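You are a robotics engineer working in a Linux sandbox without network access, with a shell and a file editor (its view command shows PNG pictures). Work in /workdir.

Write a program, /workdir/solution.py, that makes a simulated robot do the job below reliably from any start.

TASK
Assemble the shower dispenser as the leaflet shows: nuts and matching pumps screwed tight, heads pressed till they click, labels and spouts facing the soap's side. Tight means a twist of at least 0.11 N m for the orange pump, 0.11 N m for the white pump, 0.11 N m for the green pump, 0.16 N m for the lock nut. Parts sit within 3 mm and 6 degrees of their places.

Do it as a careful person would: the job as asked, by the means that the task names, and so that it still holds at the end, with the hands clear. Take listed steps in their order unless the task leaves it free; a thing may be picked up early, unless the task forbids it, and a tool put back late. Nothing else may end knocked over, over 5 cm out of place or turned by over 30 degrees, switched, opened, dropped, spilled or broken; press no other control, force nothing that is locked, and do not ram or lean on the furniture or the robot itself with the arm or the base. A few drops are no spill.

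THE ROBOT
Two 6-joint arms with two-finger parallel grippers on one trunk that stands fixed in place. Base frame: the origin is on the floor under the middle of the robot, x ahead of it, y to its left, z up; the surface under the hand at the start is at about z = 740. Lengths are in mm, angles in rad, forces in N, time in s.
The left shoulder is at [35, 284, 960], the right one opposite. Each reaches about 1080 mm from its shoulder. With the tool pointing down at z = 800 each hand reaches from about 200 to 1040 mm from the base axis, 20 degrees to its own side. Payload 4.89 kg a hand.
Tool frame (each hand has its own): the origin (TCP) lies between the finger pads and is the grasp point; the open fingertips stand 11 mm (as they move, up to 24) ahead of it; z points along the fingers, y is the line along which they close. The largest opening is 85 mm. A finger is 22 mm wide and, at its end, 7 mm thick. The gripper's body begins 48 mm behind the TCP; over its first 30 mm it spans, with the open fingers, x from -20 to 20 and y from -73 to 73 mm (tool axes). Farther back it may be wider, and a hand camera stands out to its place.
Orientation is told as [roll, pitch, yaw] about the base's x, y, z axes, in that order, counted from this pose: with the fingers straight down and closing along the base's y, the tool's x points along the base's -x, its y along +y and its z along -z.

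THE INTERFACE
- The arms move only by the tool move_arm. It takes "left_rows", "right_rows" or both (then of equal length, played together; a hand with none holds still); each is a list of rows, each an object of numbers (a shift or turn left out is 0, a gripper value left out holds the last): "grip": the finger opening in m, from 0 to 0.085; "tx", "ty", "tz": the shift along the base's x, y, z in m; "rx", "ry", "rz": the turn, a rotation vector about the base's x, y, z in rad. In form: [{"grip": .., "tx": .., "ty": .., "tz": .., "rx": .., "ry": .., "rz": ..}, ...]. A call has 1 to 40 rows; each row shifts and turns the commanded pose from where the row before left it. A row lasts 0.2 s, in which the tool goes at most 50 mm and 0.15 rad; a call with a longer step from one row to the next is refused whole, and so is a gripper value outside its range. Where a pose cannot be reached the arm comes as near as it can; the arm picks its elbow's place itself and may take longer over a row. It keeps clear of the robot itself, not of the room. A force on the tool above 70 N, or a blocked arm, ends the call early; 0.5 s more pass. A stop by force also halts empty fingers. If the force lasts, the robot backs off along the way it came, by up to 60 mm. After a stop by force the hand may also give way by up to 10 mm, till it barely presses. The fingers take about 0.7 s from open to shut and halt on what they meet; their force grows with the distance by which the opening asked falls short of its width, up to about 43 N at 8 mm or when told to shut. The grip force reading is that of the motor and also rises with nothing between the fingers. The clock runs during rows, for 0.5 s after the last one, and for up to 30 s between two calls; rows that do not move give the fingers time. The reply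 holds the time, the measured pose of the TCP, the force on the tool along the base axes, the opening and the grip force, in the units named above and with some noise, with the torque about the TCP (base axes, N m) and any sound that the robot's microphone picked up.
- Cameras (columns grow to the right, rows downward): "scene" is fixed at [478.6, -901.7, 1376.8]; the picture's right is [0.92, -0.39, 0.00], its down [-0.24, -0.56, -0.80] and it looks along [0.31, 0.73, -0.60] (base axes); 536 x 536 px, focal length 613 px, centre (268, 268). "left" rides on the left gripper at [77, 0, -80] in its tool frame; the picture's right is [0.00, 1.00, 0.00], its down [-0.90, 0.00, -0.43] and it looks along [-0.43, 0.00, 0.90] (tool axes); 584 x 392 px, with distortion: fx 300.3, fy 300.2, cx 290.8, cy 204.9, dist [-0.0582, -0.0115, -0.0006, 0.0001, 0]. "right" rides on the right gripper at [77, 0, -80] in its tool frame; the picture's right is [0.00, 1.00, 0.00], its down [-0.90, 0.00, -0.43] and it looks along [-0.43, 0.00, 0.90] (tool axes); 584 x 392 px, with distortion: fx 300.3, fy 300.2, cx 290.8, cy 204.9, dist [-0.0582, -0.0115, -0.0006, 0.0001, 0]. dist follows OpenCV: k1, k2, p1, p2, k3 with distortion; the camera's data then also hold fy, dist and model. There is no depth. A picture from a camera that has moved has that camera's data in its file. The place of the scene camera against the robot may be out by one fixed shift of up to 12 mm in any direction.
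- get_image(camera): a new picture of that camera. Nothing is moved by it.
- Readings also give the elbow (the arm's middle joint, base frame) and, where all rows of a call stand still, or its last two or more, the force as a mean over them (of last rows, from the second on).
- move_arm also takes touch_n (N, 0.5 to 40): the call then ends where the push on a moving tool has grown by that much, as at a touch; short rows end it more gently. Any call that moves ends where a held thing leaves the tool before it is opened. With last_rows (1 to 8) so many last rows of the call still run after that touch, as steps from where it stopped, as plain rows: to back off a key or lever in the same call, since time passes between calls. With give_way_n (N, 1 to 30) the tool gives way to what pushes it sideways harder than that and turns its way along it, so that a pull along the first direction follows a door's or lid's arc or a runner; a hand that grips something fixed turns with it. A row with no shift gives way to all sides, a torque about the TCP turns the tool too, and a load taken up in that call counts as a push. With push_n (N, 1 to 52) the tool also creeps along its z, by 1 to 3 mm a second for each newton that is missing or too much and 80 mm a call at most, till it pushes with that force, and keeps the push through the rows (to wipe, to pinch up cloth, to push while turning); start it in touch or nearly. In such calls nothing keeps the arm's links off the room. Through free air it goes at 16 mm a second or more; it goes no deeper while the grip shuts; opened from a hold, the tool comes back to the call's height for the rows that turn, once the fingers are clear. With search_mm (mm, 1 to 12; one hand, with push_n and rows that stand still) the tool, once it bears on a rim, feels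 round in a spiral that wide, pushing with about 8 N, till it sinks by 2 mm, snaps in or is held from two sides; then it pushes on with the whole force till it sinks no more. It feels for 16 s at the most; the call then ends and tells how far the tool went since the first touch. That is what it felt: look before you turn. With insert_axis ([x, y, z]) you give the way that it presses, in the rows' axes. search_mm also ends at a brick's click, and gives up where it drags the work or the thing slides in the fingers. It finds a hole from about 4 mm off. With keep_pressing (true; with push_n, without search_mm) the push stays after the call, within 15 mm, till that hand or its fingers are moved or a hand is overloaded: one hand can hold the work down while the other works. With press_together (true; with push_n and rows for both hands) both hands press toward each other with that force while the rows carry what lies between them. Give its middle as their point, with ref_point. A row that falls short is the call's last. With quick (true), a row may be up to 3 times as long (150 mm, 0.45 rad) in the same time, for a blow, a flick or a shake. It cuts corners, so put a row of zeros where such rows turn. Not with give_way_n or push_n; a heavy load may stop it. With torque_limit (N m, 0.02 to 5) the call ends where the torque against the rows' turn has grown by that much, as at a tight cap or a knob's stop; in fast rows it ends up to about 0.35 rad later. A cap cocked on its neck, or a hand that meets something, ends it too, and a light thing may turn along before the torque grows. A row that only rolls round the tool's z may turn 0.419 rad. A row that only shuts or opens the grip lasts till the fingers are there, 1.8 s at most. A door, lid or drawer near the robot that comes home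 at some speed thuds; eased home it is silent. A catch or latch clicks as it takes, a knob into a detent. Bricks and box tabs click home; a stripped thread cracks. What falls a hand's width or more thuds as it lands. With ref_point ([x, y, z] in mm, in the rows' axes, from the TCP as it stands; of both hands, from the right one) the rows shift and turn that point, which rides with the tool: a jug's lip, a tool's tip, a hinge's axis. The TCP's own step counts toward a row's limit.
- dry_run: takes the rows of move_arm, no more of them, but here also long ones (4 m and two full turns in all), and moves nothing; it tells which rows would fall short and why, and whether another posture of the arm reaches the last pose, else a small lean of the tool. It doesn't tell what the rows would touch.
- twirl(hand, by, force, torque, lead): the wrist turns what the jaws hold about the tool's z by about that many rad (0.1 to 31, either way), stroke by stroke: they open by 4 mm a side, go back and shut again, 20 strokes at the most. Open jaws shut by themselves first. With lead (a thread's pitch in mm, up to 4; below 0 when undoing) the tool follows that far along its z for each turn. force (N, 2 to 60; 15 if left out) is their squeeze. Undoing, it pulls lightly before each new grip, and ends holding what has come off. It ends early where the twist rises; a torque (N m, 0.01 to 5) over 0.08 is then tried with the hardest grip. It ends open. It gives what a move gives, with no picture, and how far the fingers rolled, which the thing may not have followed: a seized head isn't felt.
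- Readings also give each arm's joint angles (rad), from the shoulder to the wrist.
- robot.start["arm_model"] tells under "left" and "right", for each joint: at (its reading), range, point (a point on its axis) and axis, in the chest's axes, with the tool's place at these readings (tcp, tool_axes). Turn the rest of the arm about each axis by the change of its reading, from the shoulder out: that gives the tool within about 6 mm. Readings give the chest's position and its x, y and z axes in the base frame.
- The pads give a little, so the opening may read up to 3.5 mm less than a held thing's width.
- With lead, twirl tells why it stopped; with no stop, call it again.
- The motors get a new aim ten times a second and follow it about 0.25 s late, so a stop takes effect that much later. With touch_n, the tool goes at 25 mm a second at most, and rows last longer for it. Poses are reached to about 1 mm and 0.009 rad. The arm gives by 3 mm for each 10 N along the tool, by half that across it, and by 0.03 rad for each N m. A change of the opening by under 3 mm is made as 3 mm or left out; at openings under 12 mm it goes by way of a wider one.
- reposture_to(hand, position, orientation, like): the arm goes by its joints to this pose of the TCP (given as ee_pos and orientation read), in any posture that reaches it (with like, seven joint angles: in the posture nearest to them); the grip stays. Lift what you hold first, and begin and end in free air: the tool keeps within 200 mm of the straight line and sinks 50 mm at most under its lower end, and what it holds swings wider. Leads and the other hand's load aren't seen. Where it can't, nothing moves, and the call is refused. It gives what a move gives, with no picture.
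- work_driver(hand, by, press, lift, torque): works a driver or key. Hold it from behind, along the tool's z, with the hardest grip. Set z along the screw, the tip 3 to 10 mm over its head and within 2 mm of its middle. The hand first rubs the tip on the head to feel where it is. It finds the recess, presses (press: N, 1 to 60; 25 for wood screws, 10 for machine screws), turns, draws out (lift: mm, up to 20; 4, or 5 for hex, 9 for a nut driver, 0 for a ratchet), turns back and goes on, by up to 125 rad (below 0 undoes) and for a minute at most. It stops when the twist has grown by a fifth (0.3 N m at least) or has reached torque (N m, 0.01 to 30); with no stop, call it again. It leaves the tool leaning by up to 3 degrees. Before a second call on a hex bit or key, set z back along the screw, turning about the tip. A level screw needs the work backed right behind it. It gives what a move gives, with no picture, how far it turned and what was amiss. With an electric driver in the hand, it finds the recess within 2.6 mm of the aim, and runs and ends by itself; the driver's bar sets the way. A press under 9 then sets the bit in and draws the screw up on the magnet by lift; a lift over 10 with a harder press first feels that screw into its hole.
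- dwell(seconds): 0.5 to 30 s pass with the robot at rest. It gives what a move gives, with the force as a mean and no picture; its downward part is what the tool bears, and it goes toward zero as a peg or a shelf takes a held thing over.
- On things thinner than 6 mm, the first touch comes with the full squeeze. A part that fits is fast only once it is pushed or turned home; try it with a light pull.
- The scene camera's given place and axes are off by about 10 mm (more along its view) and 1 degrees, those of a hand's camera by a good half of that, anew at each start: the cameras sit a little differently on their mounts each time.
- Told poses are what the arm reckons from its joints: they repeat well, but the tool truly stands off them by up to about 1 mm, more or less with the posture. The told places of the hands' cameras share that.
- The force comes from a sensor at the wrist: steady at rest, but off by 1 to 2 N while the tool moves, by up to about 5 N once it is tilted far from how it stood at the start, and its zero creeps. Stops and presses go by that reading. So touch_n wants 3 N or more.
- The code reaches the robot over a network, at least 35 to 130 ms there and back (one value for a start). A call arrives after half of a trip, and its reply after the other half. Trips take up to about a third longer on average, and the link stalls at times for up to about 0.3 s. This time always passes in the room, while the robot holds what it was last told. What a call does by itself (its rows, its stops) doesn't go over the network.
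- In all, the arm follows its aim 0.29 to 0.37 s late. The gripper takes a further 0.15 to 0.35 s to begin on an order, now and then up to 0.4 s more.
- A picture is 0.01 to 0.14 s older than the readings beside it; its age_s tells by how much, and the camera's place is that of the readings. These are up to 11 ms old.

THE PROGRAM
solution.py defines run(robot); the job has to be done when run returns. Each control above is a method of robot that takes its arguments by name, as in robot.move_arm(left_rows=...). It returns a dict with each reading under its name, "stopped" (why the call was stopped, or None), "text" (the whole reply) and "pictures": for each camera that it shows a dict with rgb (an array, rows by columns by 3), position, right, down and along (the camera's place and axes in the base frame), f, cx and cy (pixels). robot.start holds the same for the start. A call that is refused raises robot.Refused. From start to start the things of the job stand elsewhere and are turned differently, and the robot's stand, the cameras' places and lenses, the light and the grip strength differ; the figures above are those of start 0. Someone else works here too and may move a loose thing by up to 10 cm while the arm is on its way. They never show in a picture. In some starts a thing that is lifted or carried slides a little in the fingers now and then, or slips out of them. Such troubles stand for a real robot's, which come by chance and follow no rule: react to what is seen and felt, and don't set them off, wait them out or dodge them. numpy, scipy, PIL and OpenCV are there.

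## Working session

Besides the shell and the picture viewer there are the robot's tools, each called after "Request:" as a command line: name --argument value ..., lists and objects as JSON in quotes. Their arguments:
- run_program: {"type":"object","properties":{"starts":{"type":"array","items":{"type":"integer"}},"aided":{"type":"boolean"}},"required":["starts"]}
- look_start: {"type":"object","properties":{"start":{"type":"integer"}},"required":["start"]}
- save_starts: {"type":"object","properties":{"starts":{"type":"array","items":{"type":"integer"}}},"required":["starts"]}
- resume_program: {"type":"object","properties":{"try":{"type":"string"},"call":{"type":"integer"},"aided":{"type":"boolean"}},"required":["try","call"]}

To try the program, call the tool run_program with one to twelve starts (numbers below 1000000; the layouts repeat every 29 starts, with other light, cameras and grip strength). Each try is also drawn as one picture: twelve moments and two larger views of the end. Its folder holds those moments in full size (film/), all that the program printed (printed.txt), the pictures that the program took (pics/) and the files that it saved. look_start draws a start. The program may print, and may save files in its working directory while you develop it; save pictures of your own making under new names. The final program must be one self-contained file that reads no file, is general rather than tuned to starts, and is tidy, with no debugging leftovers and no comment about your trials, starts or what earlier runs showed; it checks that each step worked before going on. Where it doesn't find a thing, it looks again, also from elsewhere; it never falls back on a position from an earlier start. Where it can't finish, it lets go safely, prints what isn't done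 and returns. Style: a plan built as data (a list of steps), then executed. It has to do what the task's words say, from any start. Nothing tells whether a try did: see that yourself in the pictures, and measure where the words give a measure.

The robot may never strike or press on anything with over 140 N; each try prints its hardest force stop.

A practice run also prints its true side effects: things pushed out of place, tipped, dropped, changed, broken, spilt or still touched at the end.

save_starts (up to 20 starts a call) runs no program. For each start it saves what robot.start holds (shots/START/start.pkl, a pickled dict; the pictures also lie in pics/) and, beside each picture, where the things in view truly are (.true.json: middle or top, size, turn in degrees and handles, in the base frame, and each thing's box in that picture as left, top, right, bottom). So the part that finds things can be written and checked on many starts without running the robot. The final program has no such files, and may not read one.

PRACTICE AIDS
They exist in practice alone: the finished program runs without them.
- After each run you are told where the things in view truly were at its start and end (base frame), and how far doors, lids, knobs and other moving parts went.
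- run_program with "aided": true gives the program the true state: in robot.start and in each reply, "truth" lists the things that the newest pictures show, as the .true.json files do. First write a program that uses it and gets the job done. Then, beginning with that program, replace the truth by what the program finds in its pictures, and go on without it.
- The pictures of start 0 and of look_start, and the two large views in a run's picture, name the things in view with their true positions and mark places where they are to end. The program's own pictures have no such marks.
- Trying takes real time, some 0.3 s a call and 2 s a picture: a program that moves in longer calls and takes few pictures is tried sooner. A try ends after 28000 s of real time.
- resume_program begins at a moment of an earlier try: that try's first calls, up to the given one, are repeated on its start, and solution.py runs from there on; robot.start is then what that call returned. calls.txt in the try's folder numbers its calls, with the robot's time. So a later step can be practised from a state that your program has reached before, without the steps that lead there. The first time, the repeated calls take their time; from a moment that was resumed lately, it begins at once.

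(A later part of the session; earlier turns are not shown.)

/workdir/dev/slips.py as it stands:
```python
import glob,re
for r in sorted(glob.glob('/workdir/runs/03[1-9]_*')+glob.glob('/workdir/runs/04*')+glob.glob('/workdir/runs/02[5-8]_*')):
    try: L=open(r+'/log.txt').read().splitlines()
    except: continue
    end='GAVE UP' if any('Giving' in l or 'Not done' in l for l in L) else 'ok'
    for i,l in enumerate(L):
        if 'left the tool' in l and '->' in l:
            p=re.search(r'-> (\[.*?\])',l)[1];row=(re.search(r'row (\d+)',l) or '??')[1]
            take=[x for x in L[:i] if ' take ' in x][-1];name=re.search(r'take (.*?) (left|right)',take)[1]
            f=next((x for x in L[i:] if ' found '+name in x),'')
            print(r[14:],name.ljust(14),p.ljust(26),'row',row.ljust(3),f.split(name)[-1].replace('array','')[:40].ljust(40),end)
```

```bash
cd /workdir; for r in runs/043_*; do echo "$r snaps $(grep -c "push .*snap" $r/log.txt) torque $(grep -c "rose to the torque" $r/log.txt) $(grep -c inspect $r/log.txt)"; done; python dev/slips.py | grep 043; f(){ echo "--- $1"; grep -v "guess\|verify" runs/043_start$1/log.txt | awk -F'[][ ]' -v a=$2 -v b=$3 '($2>=a && $2<=b)' | cut -c1-250; }; f 266 74 90;  f 266 200 335 | grep -v "seen\|feel"; f 268 1 320 | grep "white\|====="
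```

```text
runs/043_start263 snaps 3 torque 5 14
runs/043_start264 snaps 3 torque 5 14
runs/043_start265 snaps 3 torque 5 15
runs/043_start266 snaps 3 torque 5 15
runs/043_start267 snaps 3 torque 5 15
runs/043_start268 snaps 3 torque 5 14
runs/043_start269 snaps 3 torque 5 14
runs/043_start270 snaps 3 torque 5 14
runs/043_start271 snaps 3 torque 5 14
runs/043_start272 snaps 3 torque 5 14
runs/043_start273 snaps 3 torque 5 14
runs/043_start274 snaps 3 torque 5 14
043_start263 bar            [796.1, 12.5, 935.1]       row 17   (([726.8,   2.3, 750.3]), 90)           ok
043_start263 orange pump    [878.1, -228.5, 843.6]     row 10   (([ 880.6, -217.5,  755.4]), -80)       ok
043_start263 head           [706.8, -64.9, 861.4]      row 9    (([602. , -64.3, 747.7]), -28)          ok
043_start263 head           [763.9, -115.1, 945.4]     row 15   (([713.3, -41.5, 766.7]), 163)          ok
043_start264 bar            [656.2, 273.6, 800.8]      row 4    (([656.4, 273.8, 751.5]), 90)           ok
043_start264 bar            [656.4, 273.4, 795.9]      row 4    (([640.7, 274. , 751.5]), 88)           ok
043_start266 nut            [867.1, -166.6, 791.6]     row 1    (([ 866.8, -166.8,  740. ]), 0)         ok
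043_start266 white pump     [837.6, -251.8, 863.9]     row 10   (([ 843.6, -273.7,  755.4]), 147)       ok
--- 266
[75 187s] feel None [ 0.09  0.09 -0.14] [-0.1 -0.5  0.2]
[76 188s] gripped white bottle 46.4 [ 0.2 -0.6  0.5] [-0.08 -0.04 -0.16]
[80 197s]   seen white bottle [ 0.28  0.36 -0.  ] [-0.  0.  0.] 0.92 apart 0.22 
[82 200s]   seen white bottle [-0.04  0.14  0.19] [-0.  0.  0.] 0.87 apart 0.1 
[82 200s] measure rack 2 [-0.25 -0.4   0.  ] [0. 0. 0.] 0.87
[84 208s] feel stopped in row 26 (right hand): the force on the tool change [0.13 0.33 8.2 ] [-0.3 -0.7 -1.9]
[84 208s] lowered [0.36 0.52 5.2 ]
[85 225s] search [[1.5, -0.3, 0.1]]  [-2.9  0.6  6.1]
[86 226s] feel stopped in row 3 (right hand): the force on the tool changed [ 0.1 -0.6  8.2] [-1.4  0.7  0.9]
[86 226s] lowered [ 2.06 -0.58  5.2 ]
[89 237s]   seen white bottle [-0.29 -0.15  4.88] [ 0.   -0.01 -0.  ] 0.89 apart 2.71 SLID
--- 266
[201 475s] lowered [ 0.06 -0.12 22.5 ]
[202 494s] search [[-0.1, -1.0, -0.9]]  [-9.5 -6.3  8.3]
[203 495s] lowered [ 0.56 -0.82 -1.4 ]
[208 504s] measure rack 2 [ 0.3  -0.71  0.  ] [ 0.    0.   -0.01] 0.81
[208 504s] inspect bar 2 [-0.2   0.72  0.  ] [0. 0. 0.] 0.88 tipped 0.012
[208 504s] ===== draw draw the white bottle at x = 0 mm of the rack
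[208 504s] pull 0
[208 504s] ===== screw screw the nut at x = -126 mm of the rack
[208 504s] take nut right tilts 0.0 0.0 width 23.5 to [694. 108. 740.]
[212 516s] measure nut 2 [ 0.26 -0.07  0.  ] [0.   0.   0.02] 0.98
[215 522s] gripped nut 23.9 [ 0.3 -0.1  1.3] [ 0.27 -0.    0.06]
[223 539s] take nut left tilts 0.0 0.0 width 23.5 to [796. 111. 851.]
[228 558s] measure nut 2 [ 0.32 -0.52  0.  ] [0.   0.   0.02] 1.0
[231 563s] gripped nut 22.8 [ 0.1 -0.5  0.3] [-0.24 -0.07 -0.74]
[237 572s] measure rack 2 [ 0.78 -0.27  0.  ] [0. 0. 0.] 0.85
[237 572s] mate [-0.01  0.09  0.  ] 0.81
[239 577s] lowered [ 0.2 -0.3  5.8]
[240 641s] twirl {'hand': 'left', 'by': 31.0, 'force': 15, 'torque': 0.22, 'lead': 1.0} -> [795.3, 110.2, 881.8] [0.009, 0.005, -2.812] 34.4 {'fingers rolled': 18.675, 'strokes': 7}
[240 641s] twirled 4.14
[241 704s] twirl {'hand': 'left', 'by': 28.016679681389373, 'force': 15, 'torque': 0.22, 'lead': 1.0} -> [795.6, 110.3, 880.2] [0.004, 0.0, -2.813] 34.4 {'fingers rolled': 15.708, 'strokes': 6}
[241 704s] twirled 2.54
[242 737s] twirl {'hand': 'left', 'by': 17.963583189902607, 'force': 15, 'torque': 0.22, 'lead': 1.0} -> [795.6, 110.3, 880.1] [-0.004, -0.005, -0.145] 34.4 {'fingers rolled': 3.526, 'strokes': 4, 'stopped': 'the twist at the wrist rose to the torque
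[242 737s] twirled 2.44
[247 744s] measure rack 2 [-0.19  0.01  0.  ] [0. 0. 0.] 0.79
[247 744s] inspect nut 2 [0.31 0.01 0.  ] [0. 0. 0.] 0.92 tipped 0.001
[247 744s] ===== screw screw the nut at x = 126 mm of the rack
[247 744s] take nut right tilts 0.0 0.0 width 23.5 to [ 794. -142.  851.]
[252 761s] measure nut 2 [ 0.61 -0.19  0.  ] [ 0.  0. -0.] 1.0
[255 766s] gripped nut 22.8 [-0.4 -0.3  0.5] [-0.59 -0.02 -0.54]
[258 768s] move_arm {} -> [867.1, -166.6, 791.6] [-0.002, 0.0, 0.356] 13.7 {'stopped': 'stopped in row 1 (right hand): the held thing left the tool; the commanded pose is now the measured one'}
[309 864s] found nut (array([ 866.8, -166.8,  740. ]), 0)
[309 864s] take nut right tilts 0.0 0.0 width 23.5 to [ 793. -141.  851.]
[314 887s] measure nut 2 [0.24 0.12 0.  ] [0.   0.   0.02] 1.0
[317 892s] gripped nut 22.0 [-0.1  0.2  0.9] [ 0.31  0.23 -0.34]
[323 900s] measure rack 2 [-0.06  0.07  0.  ] [ 0.  0. -0.] 0.84
[323 900s] mate [-0.3  0.   0. ] 0.79
[325 905s] lowered [-0.17 -0.01  5.9 ]
[326 968s] twirl {'hand': 'right', 'by': 31.0, 'force': 15, 'torque': 0.22, 'lead': 1.0} -> [791.6, -142.0, 881.9] [0.0, -0.016, -2.461] 34.4 {'fingers rolled': 17.977, 'strokes': 7}
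[326 968s] twirled 4.24
[327 1030s] twirl {'hand': 'right', 'by': 28.644998212107474, 'force': 15, 'torque': 0.22, 'lead': 1.0} -> [792.6, -141.2, 880.4] [-0.017, -0.005, -2.456] 34.4 {'fingers rolled': 15.708, 'strokes': 6}
[327 1030s] twirled 2.74
[328 1066s] twirl {'hand': 'right', 'by': 19.220220251338095, 'force': 15, 'torque': 0.22, 'lead': 1.0} -> [791.9, -141.6, 880.2] [0.012, 0.018, 0.321] 34.4 {'fingers rolled': 4.049, 'strokes': 4, 'stopped': 'the twist at the wrist rose to the torque
[328 1066s] twirled 2.54
[333 1072s] measure rack 2 [-0.47  0.09  0.  ] [ 0.  0. -0.] 0.7
[333 1072s] inspect nut 2 [ 0.2  -0.19  0.  ] [0. 0. 0.] 0.87 tipped 0.0
[333 1072s] ===== screw screw the orange pump at x = -72 mm of the rack
[333 1072s] take orange pump right tilts 0.54 1.05 width 28.4 to [795.  57. 866.]
[100 226s] found white bottle False
[100 226s] found white pump (array([ 772.9, -199.8,  755.2]), 180)
[100 226s] ===== make_room
[100 226s] ===== lay lay the orange bottle at x = -72 mm of the rack
[119 284s] ===== lay lay the white bottle at x = 0 mm of the rack
[218 486s] found white bottle False
[268 596s] found white bottle (array([ 830.5, -550. ,  740. ]), 29)
[268 596s] label white bottle [ nan 0.03 0.07 0.71]
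[268 596s] take white bottle right tilts 0.0 0.0 width 47.4 to [ 902. -112.  746.]
[273 622s] measure white bottle 2 [ 3.81 -1.88  0.  ] [0.   0.   0.15] 0.92
[276 627s] gripped white bottle 46.5 [-0.9  1.3  1.8] [ 0.41  0.08 -0.56]
[280 637s]   seen white bottle [ 0.02 -0.25 -0.09] [ 0. -0. -0.] 0.9 apart 0.12 
[282 640s]   seen white bottle [-0.21 -0.27 -0.39] [ 0. -0. -0.] 0.92 apart 0.25 
[289 657s] inspect white bottle 2 [ 0.67 -0.56  0.  ] [ 0.    0.   -0.02] 0.94 tipped 0.004
[289 657s] ===== lay lay the green bottle at x = 72 mm of the rack
[307 696s] ===== lay lay the bar at x = 0 mm of the rack
```

View /workdir/runs/043_start266/film.png

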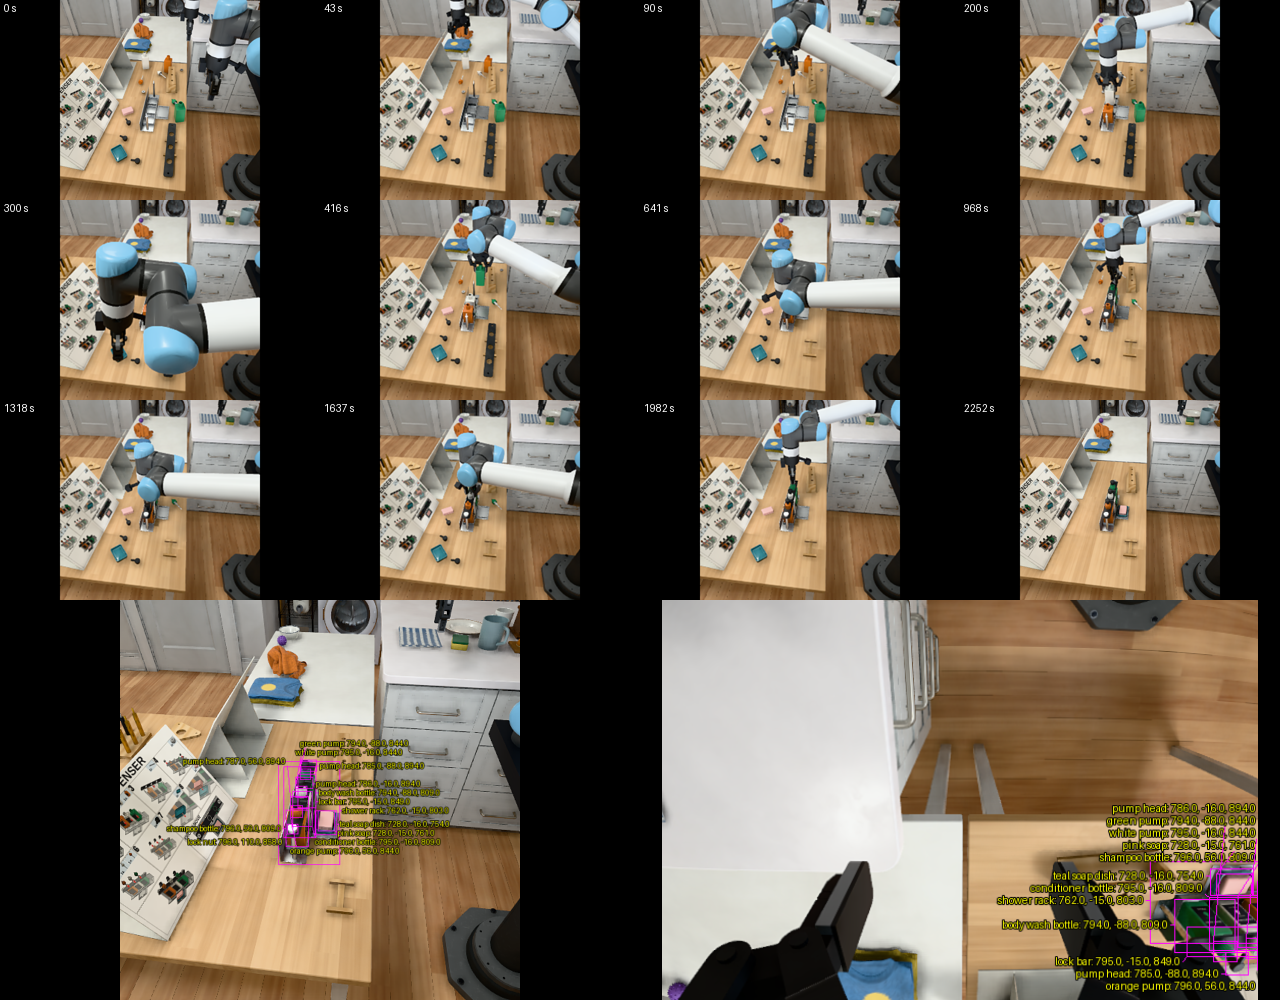

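```bash
cd /workdir; ls; ls src dev; wc -l src/*.py; cat mk.sh; grep -n "note(" src/*.py | wc -l
```

```text
__pycache__
dev
mk.sh
pics
runs
shots
solution.py
src
src_old1
src_old2
src_old3
src_old4
src_old5
start0
tab.py
dev:
aided.py
all.sh
ba0.py
ba1.py
base0.py
both.sh
cal005.pkl
cal007.pkl
cam.py
common.py
crop.py
drop.py
dry.py
dry2.py
e1.py
e10.py
e11.py
e12.py
e13.py
e14.py
e15.py
e16.py
e17.py
e18.py
e19.py
e2.py
e20.py
e21.py
e3.py
e4.py
e5.py
e6.py
e7.py
e8.py
e9.py
ed.py
fall.py
fing.py
fing2.py
g2.py
gather.py
headtest.py
inhand.py
last_good.py
lg.sh
lib.py
log.py
meas.py
mkdrop.sh
mont.py
mosaic.py
offline.py
ortho.py
ov_bar.pkl
ov_bottle.pkl
ov_dish.pkl
ov_head.pkl
ov_holder.pkl
ov_nut.pkl
ov_pump.pkl
ov_rack.pkl
ov_soap.pkl
res.sh
show.py
slips.py
soaptest.py
t1.py
t1.txt
t2.py
t3.py
tcal.py
tfind.py
tkin.py
tplan.py
truth.py
tsph.py
tune.py
tunelib.py
x1.py
x10.py
x11.py
x12.py
x13.py
x14.py
x15.py
x16.py
x17.py
x18.py
x19.py
x2.py
x20.py
x21.py
x22.py
x23.py
x24.py
x25.py
x26.py
x27.py
x28.py
x3.py
x30.py
x31.py
x32.py
x33.py
x34.py
x35.py
x36.py
x37.py
x38.py
x39.py
x4.py
x40.py
x41.py
x42.py
x43.py
x44.py
x5.py
x6.py
x7.py
x8.py
x9.py

src:
a_geom.py
b_kin.py
c_solid.py
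d_parts.py
e_view.py
f_calib.py
g_world.py
g_z_find.py
h_hand.py
i_plan.py
k_job.py
   100 src/a_geom.py
   100 src/b_kin.py
   107 src/c_solid.py
    63 src/d_parts.py
   219 src/e_view.py
    79 src/f_calib.py
   213 src/g_world.py
   256 src/g_z_find.py
   180 src/h_hand.py
   318 src/i_plan.py
   549 src/k_job.py
  2184 total
#!/bin/bash
cd /workdir; cat src/*.py "$@" > solution.py; python -m py_compile solution.py
18
```

```bash
cd /workdir; cat src/a_geom.py src/b_kin.py src/c_solid.py src/d_parts.py
```

```text
"""Assembles the shower dispenser of the leaflet with two arms and their hand cameras.

Lengths are in mm, angles in rad, forces in N. A pose is a 4 x 4 matrix in the base frame.
"""
import itertools
from dataclasses import dataclass, replace
from functools import partial

import cv2
import numpy as np
from scipy import ndimage
from scipy.optimize import least_squares
from scipy.spatial import ConvexHull
from scipy.spatial.distance import cdist
from scipy.spatial.transform import Rotation

HANDS = ("left", "right")
TABLE = 740.0
OPEN = 85.0
UP = np.array([0.0, 0.0, 1.0])


class Failed(Exception):
    """A step did not work."""


# ---------------------------------------------------------------- poses

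def shift(x=0.0, y=0.0, z=0.0):
    pose = np.eye(4)
    pose[:3, 3] = x, y, z
    return pose


def turn(x=0.0, y=0.0, z=0.0):
    """The pose that turns by the rotation vector (x, y, z)."""
    pose = np.eye(4)
    pose[:3, :3] = cv2.Rodrigues(np.array([x, y, z], float))[0]
    return pose


def inverse(pose):
    result = np.eye(4)
    result[:3, :3] = pose[:3, :3].T
    result[:3, 3] = -pose[:3, :3].T @ pose[:3, 3]
    return result


def carry(pose, points):
    return np.asarray(points, float) @ pose[:3, :3].T + pose[:3, 3]


def carry_spheres(poses, spheres):
    """The spheres (x, y, z, radius) at each of these poses."""
    poses = np.asarray(poses).reshape(-1, 4, 4)
    centres = spheres[:, :3] @ poses[:, :3, :3].transpose(0, 2, 1) + poses[:, None, :3, 3]
    return np.concatenate([centres, np.broadcast_to(spheres[:, 3:], (*centres.shape[:2], 1))], 2)


def rotation_between(start, end):
    return Rotation.from_matrix(end[:3, :3] @ start[:3, :3].T).as_rotvec()


def distance(a, b):
    return float(np.linalg.norm(a[:3, 3] - b[:3, 3]))


def yaw_of(pose):
    return float(np.arctan2(pose[1, 0], pose[0, 0]))


def wrap(angle):
    return (angle + np.pi) % (2 * np.pi) - np.pi


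def unit(vectors):
    vectors = np.asarray(vectors, float)
    return vectors / np.maximum(np.linalg.norm(vectors, axis=-1, keepdims=True), 1e-9)


def between(start, end, share):
    pose = turn(*rotation_between(start, end) * share) @ start
    pose[:3, 3] = start[:3, 3] + (end - start)[:3, 3] * share
    return pose


def levelled(pose, middle):
    """The pose turned about this point of its frame till the axis that is most nearly upright is so."""
    axis = pose[:3, abs(pose[2, :3]).argmax()]
    pivot = carry(pose, middle)
    return shift(*pivot) @ turn(*np.cross(axis * np.sign(axis[2]), UP)) @ shift(*-pivot) @ pose


def line(start, end, step=20.0, angle=0.1):
    """Poses along the straight line from start (left out) to end."""
    count = int(max(distance(start, end) / step, np.linalg.norm(rotation_between(start, end)) / angle)) + 1
    return [between(start, end, number / count) for number in range(1, count + 1)]


DOWN = turn(y=np.pi)  # the tool at orientation [0, 0, 0]


# ---------------------------------------------------------------- the arms' kinematics

class Kinematics:
    """One arm with its elbow up. Its joints: heading, shoulder, elbow, pitch, swing, roll."""

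    def __init__(self, model, chest):
        points = np.array(model["point"]) + chest
        lateral = unit(model["axis"][1])
        self.base = points[0]
        self.offset = (points[5] - points[0]) @ lateral
        self.upper_offset = (points[1] - points[0]) @ lateral
        self.fore_offset = (points[3] - points[0]) @ lateral
        self.upper = np.linalg.norm(np.cross(points[3] - points[1], lateral))
        self.fore = np.linalg.norm(np.cross(points[4] - points[3], lateral))
        wrist = np.array(model["axis"][5])
        self.link = abs((points[6] - points[5]) @ wrist)
        self.hand = np.linalg.norm(np.cross(np.array(model["tcp"]) + chest - points[5], wrist))
        self.roll_limit = model["range"][6][1] - 0.08

    def joints(self, poses):
        """Joint angles for a stack of tool poses, and which poses are well within reach."""
        poses = np.asarray(poses).reshape(-1, 4, 4)
        along = poses[:, :3, 2]
        wrist = poses[:, :3, 3] - self.hand * along - self.base
        radius = np.sqrt(np.maximum(wrist[:, 0] ** 2 + wrist[:, 1] ** 2 - self.offset ** 2, 1.0))
        heading = np.arctan2(wrist[:, 1], wrist[:, 0]) - np.arctan2(self.offset, radius)
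        forward, lateral = self._plane(heading)
        link = unit(np.cross(along, lateral))
        pitch = np.arctan2(link[:, 2], (link * forward).sum(1))
        swing = np.arcsin(np.clip((along * lateral).sum(1), -1, 1))
        out, up = radius - self.link * np.cos(pitch), wrist[:, 2] - self.link * np.sin(pitch)
        cosine = (out ** 2 + up ** 2 - self.upper ** 2 - self.fore ** 2) / (2 * self.upper * self.fore)
        elbow = np.arccos(np.clip(cosine, -1, 1))
        shoulder = np.arctan2(out, up) - np.arctan2(self.fore * np.sin(elbow),
                                                    self.upper + self.fore * np.cos(elbow))
        roll = np.arctan2((poses[:, :3, 1] * link).sum(1), -(poses[:, :3, 0] * link).sum(1))
        fine = ((elbow > 0.22) & (elbow < 2.65) & (abs(swing) < 1.15) & (abs(roll) < self.roll_limit)
                & (pitch > -1.0) & (pitch < 1.5))
        return np.stack([heading, shoulder, elbow, pitch, swing, roll], 1), fine

    def poses(self, joints):
        return self._chain(joints)[0]

    def within_reach(self, pose):
        """The pose, rolled back and shifted toward the arm's base, or from it, as far as it takes."""
        roll = self.joints(pose)[0][0, 5]
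        pose = pose @ turn(z=np.clip(roll, 0.02 - self.roll_limit, self.roll_limit - 0.02) - roll)
        inward = unit((self.base - pose[:3, 3]) * (1, 1, 0))
        tries = [shift(*inward * step) @ pose for step in sorted(range(-100, 200, 4), key=abs)]
        return tries[self.joints(tries)[1].argmax()]

    def sweep(self, start, end):
        """Poses from start (left out) to end, a row apart, along which all joints turn evenly."""
        ends = self.joints([start, end])[0]
        path = self.poses(np.linspace(*ends, 41))
        moves = np.linalg.norm(np.diff(path[:, :3, 3], axis=0), axis=1)
        turns = [np.linalg.norm(rotation_between(a, b)) for a, b in zip(path, path[1:])]
        count = int(np.ceil(40 * max(moves.max() / 40, max(turns) / 0.135)))
        return list(self.poses(np.linspace(*ends, max(count, 1) + 1))[1:-1]) + [end]

    def bulk(self, joints):
        """Spheres that cover the arm from shoulder to flange: centres per posture, and radii."""
        _, ends = self._chain(joints)
        centres, radii = [], []
        for start, end, radius, count in ends:
            for share in np.linspace(0, 1, count):
                centres.append(start + (end - start) * share)
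                radii.append(radius)
        return np.stack(centres, 1), np.array(radii)

    @staticmethod
    def _plane(heading):
        cos, sin, zero = np.cos(heading), np.sin(heading), np.zeros_like(heading)
        return np.stack([cos, sin, zero], 1), np.stack([-sin, cos, zero], 1)

    def _chain(self, joints):
        heading, shoulder, elbow, pitch, swing, roll = np.asarray(joints).reshape(-1, 6).T
        forward, lateral = self._plane(heading)

        def sloped(angle):
            return forward * np.sin(angle)[:, None] + UP * np.cos(angle)[:, None]

        knee = self.base + self.upper * sloped(shoulder)
        tip = knee + self.fore * sloped(shoulder + elbow)
        link = sloped(np.pi / 2 - pitch)
        wrist = tip + self.offset * lateral + self.link * link
        along = np.cross(lateral, link) * np.cos(swing)[:, None] + lateral * np.sin(swing)[:, None]
        side = np.cross(link, along)
        poses = np.tile(np.eye(4), (len(heading), 1, 1))
        poses[:, :3, 1] = side * np.cos(roll)[:, None] + link * np.sin(roll)[:, None]
        poses[:, :3, 2] = along
        poses[:, :3, 0] = np.cross(poses[:, :3, 1], along)
        poses[:, :3, 3] = wrist + self.hand * along
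        inward = np.sign(self.offset) * lateral
        upper, fore, outer = (lateral * o for o in (self.upper_offset, self.fore_offset, self.offset))
        return poses, [(self.base + upper, knee + upper, 62, 7), (knee + fore, tip + fore, 48, 8),
                       (tip + fore - 25 * inward, tip + outer, 46, 4),
                       (tip + outer - 25 * link, wrist, 46, 4), (wrist - 25 * along, wrist + 100 * along, 45, 5)]


# ---------------------------------------------------------------- shapes

FAR = 25.0  # larger gaps are all alike


def outline(length, width, corner, z, x=0.0, y=0.0):
    """A closed rectangle with round corners, level at height z."""
    points = []
    for quarter, (sx, sy) in enumerate(((1, 1), (-1, 1), (-1, -1), (1, -1))):
        for angle in (quarter + np.linspace(0, 1, 7 if corner else 1)) * np.pi / 2:
            points.append((x + sx * (length / 2 - corner) + corner * np.cos(angle),
                           y + sy * (width / 2 - corner) + corner * np.sin(angle), z))
    return np.array(points + points[:1])


def ring(diameter, z, x=0.0, y=0.0):
    return outline(diameter, diameter, diameter / 2, z, x, y)


class Solid:
    """An upright block with round corners and, by `edge`, a rounded top and bottom."""

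    def __init__(self, length, width, bottom, top, corner=0.0, edge=0.0, x=0.0, y=0.0, colour=None, traced=True,
                 blends=False):
        self.middle = np.array([x, y, (bottom + top) / 2])
        self.half = np.array([length, width, top - bottom]) / 2
        self.corner, self.colour = corner, colour
        self.traced = traced  # its outline shows as an edge
        self.blends = blends  # it looks like the table, and things may lie on it
        layers = []
        for angle in np.linspace(0, np.pi / 2, 4 if edge else 1):
            inset, rise = edge * (1 - np.cos(angle)), edge * (1 - np.sin(angle))
            for z in (bottom + rise, top - rise):
                layers.append(outline(length - 2 * inset, width - 2 * inset, max(corner - inset, 0), z, x, y))
        self.points = np.unique(np.vstack(layers).round(4), axis=0)
        self.faces = np.unique(ConvexHull(self.points).equations.round(3), axis=0)

    def gap(self, points):
        """The signed distance of points, given in the solid's frame."""
        def outside(a, b):
            return np.hypot(a.clip(0), b.clip(0)) + np.maximum(a, b).clip(max=0)

        x, y, z = np.moveaxis(abs(points - self.middle) - self.half, -1, 0)
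        return outside(outside(x + self.corner, y + self.corner) - self.corner, z)

    def samples(self):
        """Points that fill the solid evenly."""
        axes = [np.linspace(-half, half, int(half / 7) + 2) for half in self.half]
        grid = np.stack(np.meshgrid(*axes), -1).reshape(-1, 3)
        return self.middle + grid - unit(grid * (1, 1, 0)) * self.gap(self.middle + grid).clip(0)[:, None]

    def hides(self, eye, points):
        """Which points lie behind or inside this solid as seen from the eye."""
        rays = points - eye
        radius = np.linalg.norm(self.half)
        near = np.flatnonzero(np.linalg.norm(np.cross(unit(rays), self.middle - eye), axis=1) < radius)
        hidden = np.zeros(len(points), bool)
        if len(near):
            speed = rays[near] @ self.faces[:, :3].T
            speed[abs(speed) < 1e-9] = 1e-9
            time = -(self.faces[:, :3] @ eye + self.faces[:, 3] + 0.35) / speed
            enter = np.where(speed < 0, time, 0).max(1)
            hidden[near] = enter < np.where(speed > 0, time, 1).min(1).clip(max=1)
        return hidden


def cylinder(diameter, bottom, top, **more):
    return Solid(diameter, diameter, bottom, top, corner=diameter / 2, **more)


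class Shape:
    """Solids, and the curves on them that show as edges besides their outlines."""

    def __init__(self, solids, curves=()):
        self.solids, self.curves = solids, curves
        corners = np.vstack([solid.points for solid in solids])
        self.low, self.high = corners.min(0), corners.max(0)
        self.middle = (self.low + self.high) / 2
        self.points = np.vstack([solid.samples() for solid in solids])
        self.spheres = np.pad(self.points, ((0, 0), (0, 1)))
        self.radii = np.linalg.norm(np.cross((corners - self.middle)[:, None], np.eye(3)), axis=-1).max(0)
        self.flip = shift(*solids[0].middle) @ turn(y=np.pi) @ shift(*-solids[0].middle)  # end for end
        self.colours = {colour for solid in solids for colour in (solid.colour or "").split()}

    def skin(self, count, random):
        """Points spread over the surface, counted from the middle, and the normals there."""
        hulls = [ConvexHull(solid.points) for solid in self.solids]
        corners = np.vstack([hull.points[hull.simplices] for hull in hulls]) - self.middle
        areas = np.linalg.norm(np.cross(corners[:, 1] - corners[:, 0], corners[:, 2] - corners[:, 0]), axis=1)
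        chosen = np.searchsorted(np.cumsum(areas), (np.arange(count) + 0.5) / count * areas.sum())
        return (np.einsum("nk,nkj->nj", random.dirichlet(np.ones(3), count), corners[chosen]),
                np.vstack([hull.equations[:, :3] for hull in hulls])[chosen])

    def gaps(self, pose, spheres):
        """How far each sphere is from the shape at this pose; FAR where it is nowhere near."""
        gaps = np.full(len(spheres), FAR)
        corners = carry(pose, list(itertools.product(*zip(self.low, self.high))))
        near = np.arange(len(spheres))
        for axis in (1, 0, 2):
            at, reach = spheres[near, axis], spheres[near, 3] + FAR
            near = near[(at > corners[:, axis].min() - reach) & (at < corners[:, axis].max() + reach)]
        if len(near):
            local = carry(inverse(pose), spheres[near, :3])
            gaps[near] = np.min([solid.gap(local) for solid in self.solids], 0) - spheres[near, 3]
        return gaps


# The rack's frame: x along the pockets, the tray toward -y, the origin on the table under the middle pocket.
PITCH, POST, FLOOR, TRAY = 72.0, 126.0, 6.0, -66.0
SHOULDER, BOTTLE_TOP, STUD_TOP, BAR_THICKNESS = 100.0, 126.0, 125.3, 5.0
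NUT_SEAT, PUMP_SEAT, HEAD_SEAT, SOAP_SEAT = 111.0, 126.5, 143.7, 10.3
COLLAR = 14.2  # the radius of a pump's collar


def rack_shape():
    solids = [Solid(280, 66, 0, 5.5, y=2.4, colour="steel", traced=False),
              Solid(99.7, 69, 0, 5.5, y=-65.1, colour="steel", traced=False),
              Solid(280, 1.8, 5.5, 65.6, y=34.7, traced=False)]
    rim = [(140, 33.8), (140, -30.6), (49.8, -30.6), (49.8, -99.6), (0, -99.6)]
    lip = [(12, 28.1), (38.5, 28.1), (38.5, -28.1), (12, -28.1), (12, -31.1), (41.5, -31.1), (41.5, 31.1), (12, 31.1)]
    curves = [outline(280, 1.8, 0, 65.6, y=34.7), outline(200.4, 56.4, 0, 21.1)]
    for side in (-1, 1):
        solids += [cylinder(11.5, 5.5, 106.5, x=side * POST), cylinder(5.8, 106.5, STUD_TOP, x=side * POST),
                   Solid(200.4, 3, 5.5, 21.1, y=side * 26.7, traced=False),
                   Solid(3, 62.2, 5.5, 12.1, x=side * 40, y=TRAY, traced=False)]
        curves += [np.array([(side * 140, 33.8, 65.6)] + [(side * x, y, 5.5) for x, y in rim]),
                   np.array([(side * x, TRAY + y, 12.1) for x, y in lip + lip[:1]]),
                   outline(15.6, 50.4, 0, 21.1, side * PITCH / 2)]
    for x in (-PITCH, 0, PITCH):
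        curves.append(outline(50.4, 50.4, 0, 21.1, x))
        solids += [Solid(3, 50.4, 5.5, 21.1, x=x + side * 26.7, traced=False) for side in (-1, 1)]
    return Shape(solids, curves)


def bottle_shape(colour):
    """The label is on the face toward -y."""
    return Shape([Solid(47.2, 47.2, 0, SHOULDER, corner=4.5, edge=3, colour=colour + " black"),
                  cylinder(22, SHOULDER, BOTTLE_TOP)], [ring(16.5, BOTTLE_TOP), ring(22, BOTTLE_TOP)])


def pump_shape(colour):
    """The origin is the middle of the collar, the stem points along z."""
    return Shape([cylinder(2 * COLLAR, -8.9, 8.9, edge=1, colour=colour), cylinder(13.6, 8.9, 17, colour=colour),
                  cylinder(7.5, 17, 25.7, edge=1.5, colour=colour), cylinder(10, -25, -8.9, colour="white"),
                  cylinder(5, -71, -25, colour="white")])


RACK = rack_shape()
BAR = Shape([Solid(279.5, 39.6, 0, BAR_THICKNESS, corner=8, colour="black")],
            [ring(25.3, BAR_THICKNESS, x) for x in (-PITCH, 0, PITCH)]
            + [ring(7.8, BAR_THICKNESS, x) for x in (-POST, POST)])
BAR_REST = Shape([Solid(85, 14, 0, 12)] + [Solid(11, 60, 0, 12, x=x) for x in (-37, 37)])
NUT = Shape([cylinder(23.5, 4, 14, colour="steel", traced=False), cylinder(14, 0, 4, traced=False)],
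            [ring(22.8, 14), ring(6, 14), ring(22.4, 4), ring(6, 0)])
HEAD = Shape([cylinder(23.8, 11, 20.8, edge=1.5, colour="black"), cylinder(16.5, 0, 11, colour="black"),
              Solid(6.8, 21.6, 13.2, 20, corner=1, edge=1, y=-18.8, colour="black")])  # the spout points to -y
DISH = Shape([Solid(74.2, 53.6, 3, 16, corner=8, colour="teal"), Solid(70, 50, 0, 3, corner=6, traced=False)],
             [outline(69, 48.5, 5.5, 16)])
SOAP = Shape([Solid(60.8, 39.2, 0, 21.5, corner=5.8, edge=4, colour="pink")])
HOLDER = Shape([Solid(189.5, 46.5, 69, 74, corner=6), Solid(189.5, 69.5, 0, 6.5, corner=2, blends=True)]
               + [Solid(7.5, 46.5, 6.5, 69, x=x) for x in (-90, 90)]
               + [cylinder(16, 72, 73.5, x=x, colour="creased", traced=False) for x in (-60, 0, 60)],
               [ring(14, 74, x) for x in (-60, 0, 60)])

# What nuts, pumps and heads go onto, each in the frame of the part when it is home.
STUD = Shape([cylinder(5.8, 0.5, 14.3)], [ring(5.8, 14.3)])
NECK = Shape([cylinder(22, -15, 5.5)], [ring(16.5, 5.5), ring(22, 5.5)])
STEM = Shape([cylinder(2 * COLLAR, -26.1, -8.3, edge=1), cylinder(13.6, -8.3, -0.2), cylinder(7.5, -0.2, 8.5, edge=1.5)])
```

```bash
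cd /workdir; cat src/e_view.py src/f_calib.py
```

```text
# ---------------------------------------------------------------- pictures

EDGE_WEIGHT = 0.3  # neighbouring edge points err alike, so each counts for less than one


def fingertip(opening):
    """How far the fingertips stand ahead of the TCP at this opening."""
    return np.sqrt(57.5 ** 2 - (opening / 2 - 5.5) ** 2) - 33.0


def finger_hulls(opening):
    """Convex pieces of both fingers in the tool frame."""
    inner, tip = opening / 2, fingertip(opening)
    pieces = [[(11, inner, tip), (11, inner + 7, tip), (11, inner, tip - 38), (11, inner + 7, tip - 38)],
              [(8, inner + 7, tip - 3), (8, inner + 14, tip - 14), (8, inner + 7, tip - 40), (8, inner + 18, tip - 40)],
              [(20, inner + 2, tip - 40), (20, inner + 18, tip - 35), (20, 76, -46), (20, 76, -80), (20, 10, -80)]]
    return [np.array([(sx * x, sy * y, z) for x, y, z in piece for sx in (1, -1)])
            for piece in pieces for sy in (1, -1)]


class View:
    """A picture from a hand camera. `mount` corrects the camera's told place on the hand."""

    def __init__(self, picture, tool, opening, mount):
        self.rgb = picture["rgb"]
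        self.smooth = cv2.GaussianBlur(self.rgb.astype(np.float32), (0, 0), 0.7)
        self.size = np.array(self.rgb.shape[1::-1])
        self.focal = np.array([picture["f"], picture.get("fy", picture["f"])])
        self.centre = np.array([picture["cx"], picture["cy"]]) - 0.5
        self.lens = np.array(picture.get("dist", np.zeros(5)), float)
        self.told = shift(*picture["position"])
        axes = np.stack([picture[axis] for axis in ("right", "down", "along")], 1)
        self.told[:3, :3] = Rotation.from_matrix(axes).as_matrix()
        self.tool, self.opening = tool, opening
        self.wood = None  # the table's colour in this camera
        self.remount(mount)

    def remount(self, mount):
        self.pose = self.told @ mount
        self.eye = self.pose[:3, 3]
        fingers = np.zeros(self.rgb.shape[:2], np.uint8)
        for hull in finger_hulls(self.opening):
            dense = (hull[:, None] + (hull[None] - hull[:, None]) * np.linspace(0, 1, 9)[:, None, None, None])
            pixels = self.project(carry(self.tool, dense.reshape(-1, 3)))
            cv2.fillConvexPoly(fingers, cv2.convexHull(pixels.round().astype(np.int32)), 1)
        self.free = cv2.dilate(fingers, np.ones((7, 7), np.uint8)) == 0
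        self.free[[0, 1, -2, -1]] = self.free[:, [0, 1, -2, -1]] = False

    def cover(self, solids, pose):
        """The pixels that these solids take up, with a margin."""
        covered = np.zeros(self.free.shape, np.uint8)
        for solid in solids:
            cv2.fillConvexPoly(covered, cv2.convexHull(self.project(carry(pose, solid.points)).round().astype(np.int32)), 1)
        return cv2.dilate(covered, np.ones((5, 5), np.uint8)) > 0

    def project(self, points, pose=None):
        pose = self.pose if pose is None else pose
        local = (points - pose[:3, 3]) @ pose[:3, :3]
        flat = local[..., :2] / np.maximum(local[..., 2:], 1.0)
        x, y = np.moveaxis(flat / np.maximum(np.linalg.norm(flat, axis=-1, keepdims=True) / 1.6, 1), -1, 0)
        k1, k2, p1, p2, k3 = self.lens
        square = x * x + y * y
        gain = 1 + square * (k1 + square * (k2 + square * k3))
        bent = np.stack([x * gain + 2 * p1 * x * y + p2 * (square + 2 * x * x),
                         y * gain + 2 * p2 * x * y + p1 * (square + 2 * y * y)], -1)
        return bent * self.focal + self.centre

    def rays(self, pixels):
        """Directions through these pixels in the camera's frame."""
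        bent = ((np.asarray(pixels, float) - self.centre) / self.focal).reshape(-1, 1, 2)
        flat = cv2.undistortPoints(bent, np.eye(3), self.lens).reshape(-1, 2)
        return np.c_[flat, np.ones(len(flat))]

    def index(self, pixels):
        """Rows and columns of these pixels; those outside fall on the border, which is never free."""
        whole = np.clip(pixels.round().astype(int), 0, self.size - 1)
        return whole[..., 1], whole[..., 0]

    def contrast(self, pixels, normals, offsets, image=None):
        """How sharply the colour changes along each normal, at these offsets from each pixel."""
        image = self.smooth if image is None else image
        along = pixels[:, None] + normals[:, None] * offsets[None, :, None]
        tangents = normals[:, None, ::-1] * (1, -1)
        change = 0
        for side, sign in itertools.product((-1, 0, 1), (-1, 1)):
            at = (along + side * tangents + sign * 0.7 * normals[:, None]).astype(np.float32)
            change = change + sign * cv2.remap(image, at, None, cv2.INTER_CUBIC, borderMode=cv2.BORDER_REPLICATE)
        return np.linalg.norm(change, axis=-1) / 4.2


def trace(view, shape, pose, spacing=3.0):
    """Points along the edges that the shape would show, and the edges' directions there."""
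    curves = [carry(pose, curve) for curve in shape.curves]
    for solid in shape.solids:
        if solid.traced:
            points = carry(pose, solid.points)
            local = (points - view.eye) @ view.pose[:3, :3]
            flat = local[:, :2] / np.maximum(local[:, 2:], 1.0)
            order = cv2.convexHull(flat.astype(np.float32), returnPoints=False).ravel()
            curves.append(points[np.r_[order, order[0]]])
    points, directions = [], []
    for curve in curves:
        steps = np.diff(curve, axis=0)
        rays = unit(curve - view.eye)
        run = np.r_[0, np.cumsum(np.linalg.norm(np.diff(rays, axis=0), axis=1) * view.focal[0] + 1e-9)]
        stations = np.arange(spacing / 2, run[-1], spacing)
        piece = np.searchsorted(run, stations) - 1
        points.append(curve[piece] + steps[piece] * ((stations - run[piece]) / np.diff(run)[piece])[:, None])
        directions.append(unit(steps[piece]))
    return np.vstack(points), np.vstack(directions)


def unhidden(eye, points, bodies):
    """Which points none of these (shape, pose) pairs hides from the eye."""
    seen = np.ones(len(points), bool)
    for shape, pose in bodies:
        back = inverse(pose)
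        local_eye, local = carry(back, eye), carry(back, points)
        for solid in shape.solids:
            seen[seen] = ~solid.hides(local_eye, local[seen])
    return seen


def in_sight(view, points, bodies):
    """Which points are in the picture and hidden neither by the fingers nor by these bodies."""
    seen = view.free[view.index(view.project(points))]
    seen[seen] = unhidden(view.eye, points[seen], bodies)
    return seen


def normals_of(view, points, directions):
    tangents = unit(view.project(points + 0.2 * directions) - view.project(points - 0.2 * directions))
    return tangents[:, ::-1] * (1, -1)


def edges_apart(view, shape, pose, other):
    """How far apart, across the line of sight, the shape's edges show at these two poses."""
    points, directions = trace(view, shape, pose)
    across = ((carry(other @ inverse(pose), points) - points) * unit(np.cross(points - view.eye, directions))).sum(1)
    seen = in_sight(view, points, [(shape, pose)])
    return float(np.sqrt(across[seen] @ across[seen] / max(seen.sum(), 1)))


def peaks_of(contrast, offsets):
    """Places and weights of the local maxima in each row; the weight is 0 elsewhere."""
    before, here, after = contrast[:, :-2], contrast[:, 1:-1], contrast[:, 2:]
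    peak = (here >= before) & (here > after) & (here > 3.0)
    bend = np.minimum(before - 2 * here + after, -1e-6)
    places = offsets[1:-1] + np.clip((before - after) / (2 * bend), -0.5, 0.5) * (offsets[1] - offsets[0])
    return places, peak * here / (here + 12.0)


def best_step(slope, places, weights, offsets, so_far, search):
    """The change of pose that brings most edge points onto peaks, and the share of points that it brings there.

    `slope` tells by how many pixels each point moves for each part of the change.
    """
    rows, starts = np.arange(len(slope)), np.zeros((1, slope.shape[1]))

    def pulls(step, width):
        return weights * np.exp(-0.5 * ((places - (slope @ step)[:, None]) / width) ** 2)

    def refined(step):
        for width in (1.3, 1.0, 1.0, 0.8, 0.7, 0.7):
            pull = pulls(step, width)
            best = pull.argmax(1)
            weighted = slope * pull[rows, best][:, None] * EDGE_WEIGHT
            step = np.linalg.solve(weighted.T @ slope + np.eye(len(step)), weighted.T @ places[rows, best] - so_far)
        return step

    if search:
        profile = ndimage.gaussian_filter1d(ndimage.maximum_filter1d(weights, 3), 1.5, mode="constant")
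        tries = np.vstack([starts, np.random.default_rng(0).normal(size=(1500, slope.shape[1]))])
        some = rows[::len(rows) // 800 + 1]
        columns = ((tries @ slope[some].T - offsets[1]) * 2).round().astype(int).clip(0, profile.shape[1] - 1)
        starts = np.vstack([starts, tries[np.argsort(-profile[some, columns].sum(1))[:8]]])
    step = max(map(refined, starts),
               key=lambda step: EDGE_WEIGHT * pulls(step, 0.7).max(1).sum() - ((so_far + step) ** 2).sum() / 2)
    return step, float((pulls(step, 1.0) > 0.6 * weights.clip(0.3)).any(1).mean())


def fit_edges(shape, pose, views, spread, others=(), frame=None):
    """Lays the shape's edges on those in the pictures.

    `spread` tells how far the pose may be off: three shifts and three turns about the axes of `frame`
    (the base's at the shape's origin if left out). Returns the pose and the share of edges that were found.
    """
    spread = np.array(spread, float)
    loose = np.flatnonzero(spread)
    frame = shift(*pose[:3, 3]) if frame is None else frame
    total = np.zeros(len(loose))
    start, share = pose, 0.0

    def moved(amounts):
        full = np.zeros(6)
        full[loose] = amounts * spread[loose]
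        return frame @ shift(*full[:3]) @ turn(*full[3:]) @ inverse(frame)

    for reach, search in ((16, True), (4, False), (3, False)):
        offsets = np.arange(-reach, reach + 0.1, 0.5)
        slopes, contrasts = [], []
        for view in views:
            points, directions = trace(view, shape, pose)
            seen = in_sight(view, points, [(shape, pose), *others])
            if seen.sum() < 6:
                continue
            points, directions = points[seen], directions[seen]
            pixels, normals = view.project(points), normals_of(view, points, directions)
            slopes.append(np.stack([((view.project(carry(moved(0.01 * e), points)) - pixels) * normals).sum(1) * 100
                                    for e in np.eye(len(loose))], 1))
            contrasts.append(view.contrast(pixels, normals, offsets))
        if not slopes:
            return pose, 0.0
        step, share = best_step(np.vstack(slopes), *peaks_of(np.vstack(contrasts), offsets), offsets, total, search)
        total += step
        pose = moved(total) @ start
    return pose, share


# ---------------------------------------------------------------- where a hand camera really sits

# Edges of an open finger that show against the room: both ends, y counted from the pad.
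FINGER_EDGES = (((10, 1.5, 8.7), (10, 5.5, 8.7)), ((5, 0, 11), (-5, 0, 11)), ((-11, 0, 4), (-11, 0, -22)))


def matched_rays(views):
    """Features seen in two views: the views' numbers and the rays in each."""
    sift, matcher = cv2.SIFT_create(2000, contrastThreshold=0.015), cv2.BFMatcher()
    found = []
    for view in views:
        mask = cv2.erode(view.free.astype(np.uint8), np.ones((25, 25), np.uint8))
        spots, descriptors = sift.detectAndCompute(cv2.cvtColor(view.rgb, cv2.COLOR_RGB2GRAY), mask)
        small = np.array([spot.size < 12 for spot in spots])
        found.append((view.rays(np.array([spot.pt for spot in spots])[small] - 0.25), descriptors[small]))
    pairs = []
    for i, j in itertools.combinations(range(len(views)), 2):
        back = [match.trainIdx for match in matcher.match(found[j][1], found[i][1])]
        for best, second in matcher.knnMatch(found[i][1], found[j][1], k=2):
            ray_a, ray_b = found[i][0][best.queryIdx], found[j][0][best.trainIdx]
            rides_along = np.linalg.norm(ray_a - ray_b) < 0.03
            if best.distance < 0.75 * second.distance and back[best.trainIdx] == best.queryIdx and not rides_along:
                pairs.append((i, j, ray_a, ray_b))
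    return [np.array(column) for column in zip(*pairs)]


def finger_marks(views, camera):
    """Points on the fingers' edges, the pixels at which they show, and the edges' outward normals."""
    view, half = views[0], np.mean([v.opening for v in views]) / 2
    backlit = np.sort([v.smooth for v in views], 0)[-3:].mean(0)
    edges = [carry(view.tool, (np.linspace(*ends, 9) + (0, half, 0)) * (1, side, 1))
             for ends in FINGER_EDGES for side in (1, -1)]
    points = np.vstack(edges)
    normals = normals_of(view, points, np.repeat([unit(edge[-1] - edge[0]) for edge in edges], 9, 0))
    pads = [carry(view.tool, (0, side * (half + 2), -5)) for _ in FINGER_EDGES for side in (1, -1)]
    normals *= np.sign(((view.project(points) - view.project(np.repeat(pads, 9, 0))) * normals).sum(1))[:, None]
    shifts = np.array(list(itertools.product(range(-16, 17), range(-16, 17), range(-30, 31, 2)))) @ camera[:3, :3].T
    pixels = view.project(points - shifts[:, None], camera)
    light = np.log(backlit.mean(2) + 10)
    step = light[view.index(pixels + 3 * normals)] - light[view.index(pixels - 3 * normals)]
    pixels = pixels[np.tanh(step).sum(1).argmax()]
    offsets = np.arange(-6, 6.1, 0.5)
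    places, weights = peaks_of(view.contrast(pixels, normals, offsets, backlit), offsets)
    seen = np.median(places[np.arange(len(points)), weights.argmax(1)].reshape(-1, 9), 1)
    return points, pixels + normals * np.repeat(seen, 9)[:, None], normals


def calibrate(views):
    """The mount's error, from features shared by these views and from where the open fingers show."""
    first, second, rays_a, rays_b = matched_rays(views)
    told = np.array([view.told for view in views])
    camera = views[0].tool @ np.mean([inverse(view.tool) @ view.told for view in views], 0)
    points, pixels, normals = finger_marks(views, camera)

    def mount(x):
        return shift(*x[:3]) @ turn(*x[3:] / 1000)

    def errors(x):
        """In pixels: how far matched rays miss each other, and how far the fingers are off."""
        poses = told @ mount(x)
        a, b = poses[first], poses[second]
        ray_a, ray_b = (np.einsum("nij,nj->ni", p[:, :3, :3], rays) for p, rays in ((a, rays_a), (b, rays_b)))
        base = b[:, :3, 3] - a[:, :3, 3]
        plane_a, plane_b = np.cross(base, ray_b), np.cross(base, ray_a)
        slope = sum((np.einsum("nij,ni->nj", p[:, :3, :2], plane) ** 2).sum(1)
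                    for p, plane in ((a, plane_a), (b, plane_b)))
        return (views[0].focal[0] * (ray_a * plane_a).sum(1) / np.sqrt(slope + 1e-9),
                ((views[0].project(points, camera @ mount(x)) - pixels) * normals).sum(1))

    def weighted(x, weights):
        miss, off = errors(x)
        return np.r_[weights * miss, 1.5 * off, x / 10]

    x = least_squares(weighted, np.zeros(6), args=(0.0,), method="lm").x
    for scale in (6, 4, 2, 1, 0.6, 0.4, 0.4):
        x = least_squares(weighted, x, args=(1 / (1 + (errors(x)[0] / scale) ** 2),), method="lm").x
    return mount(x)
```

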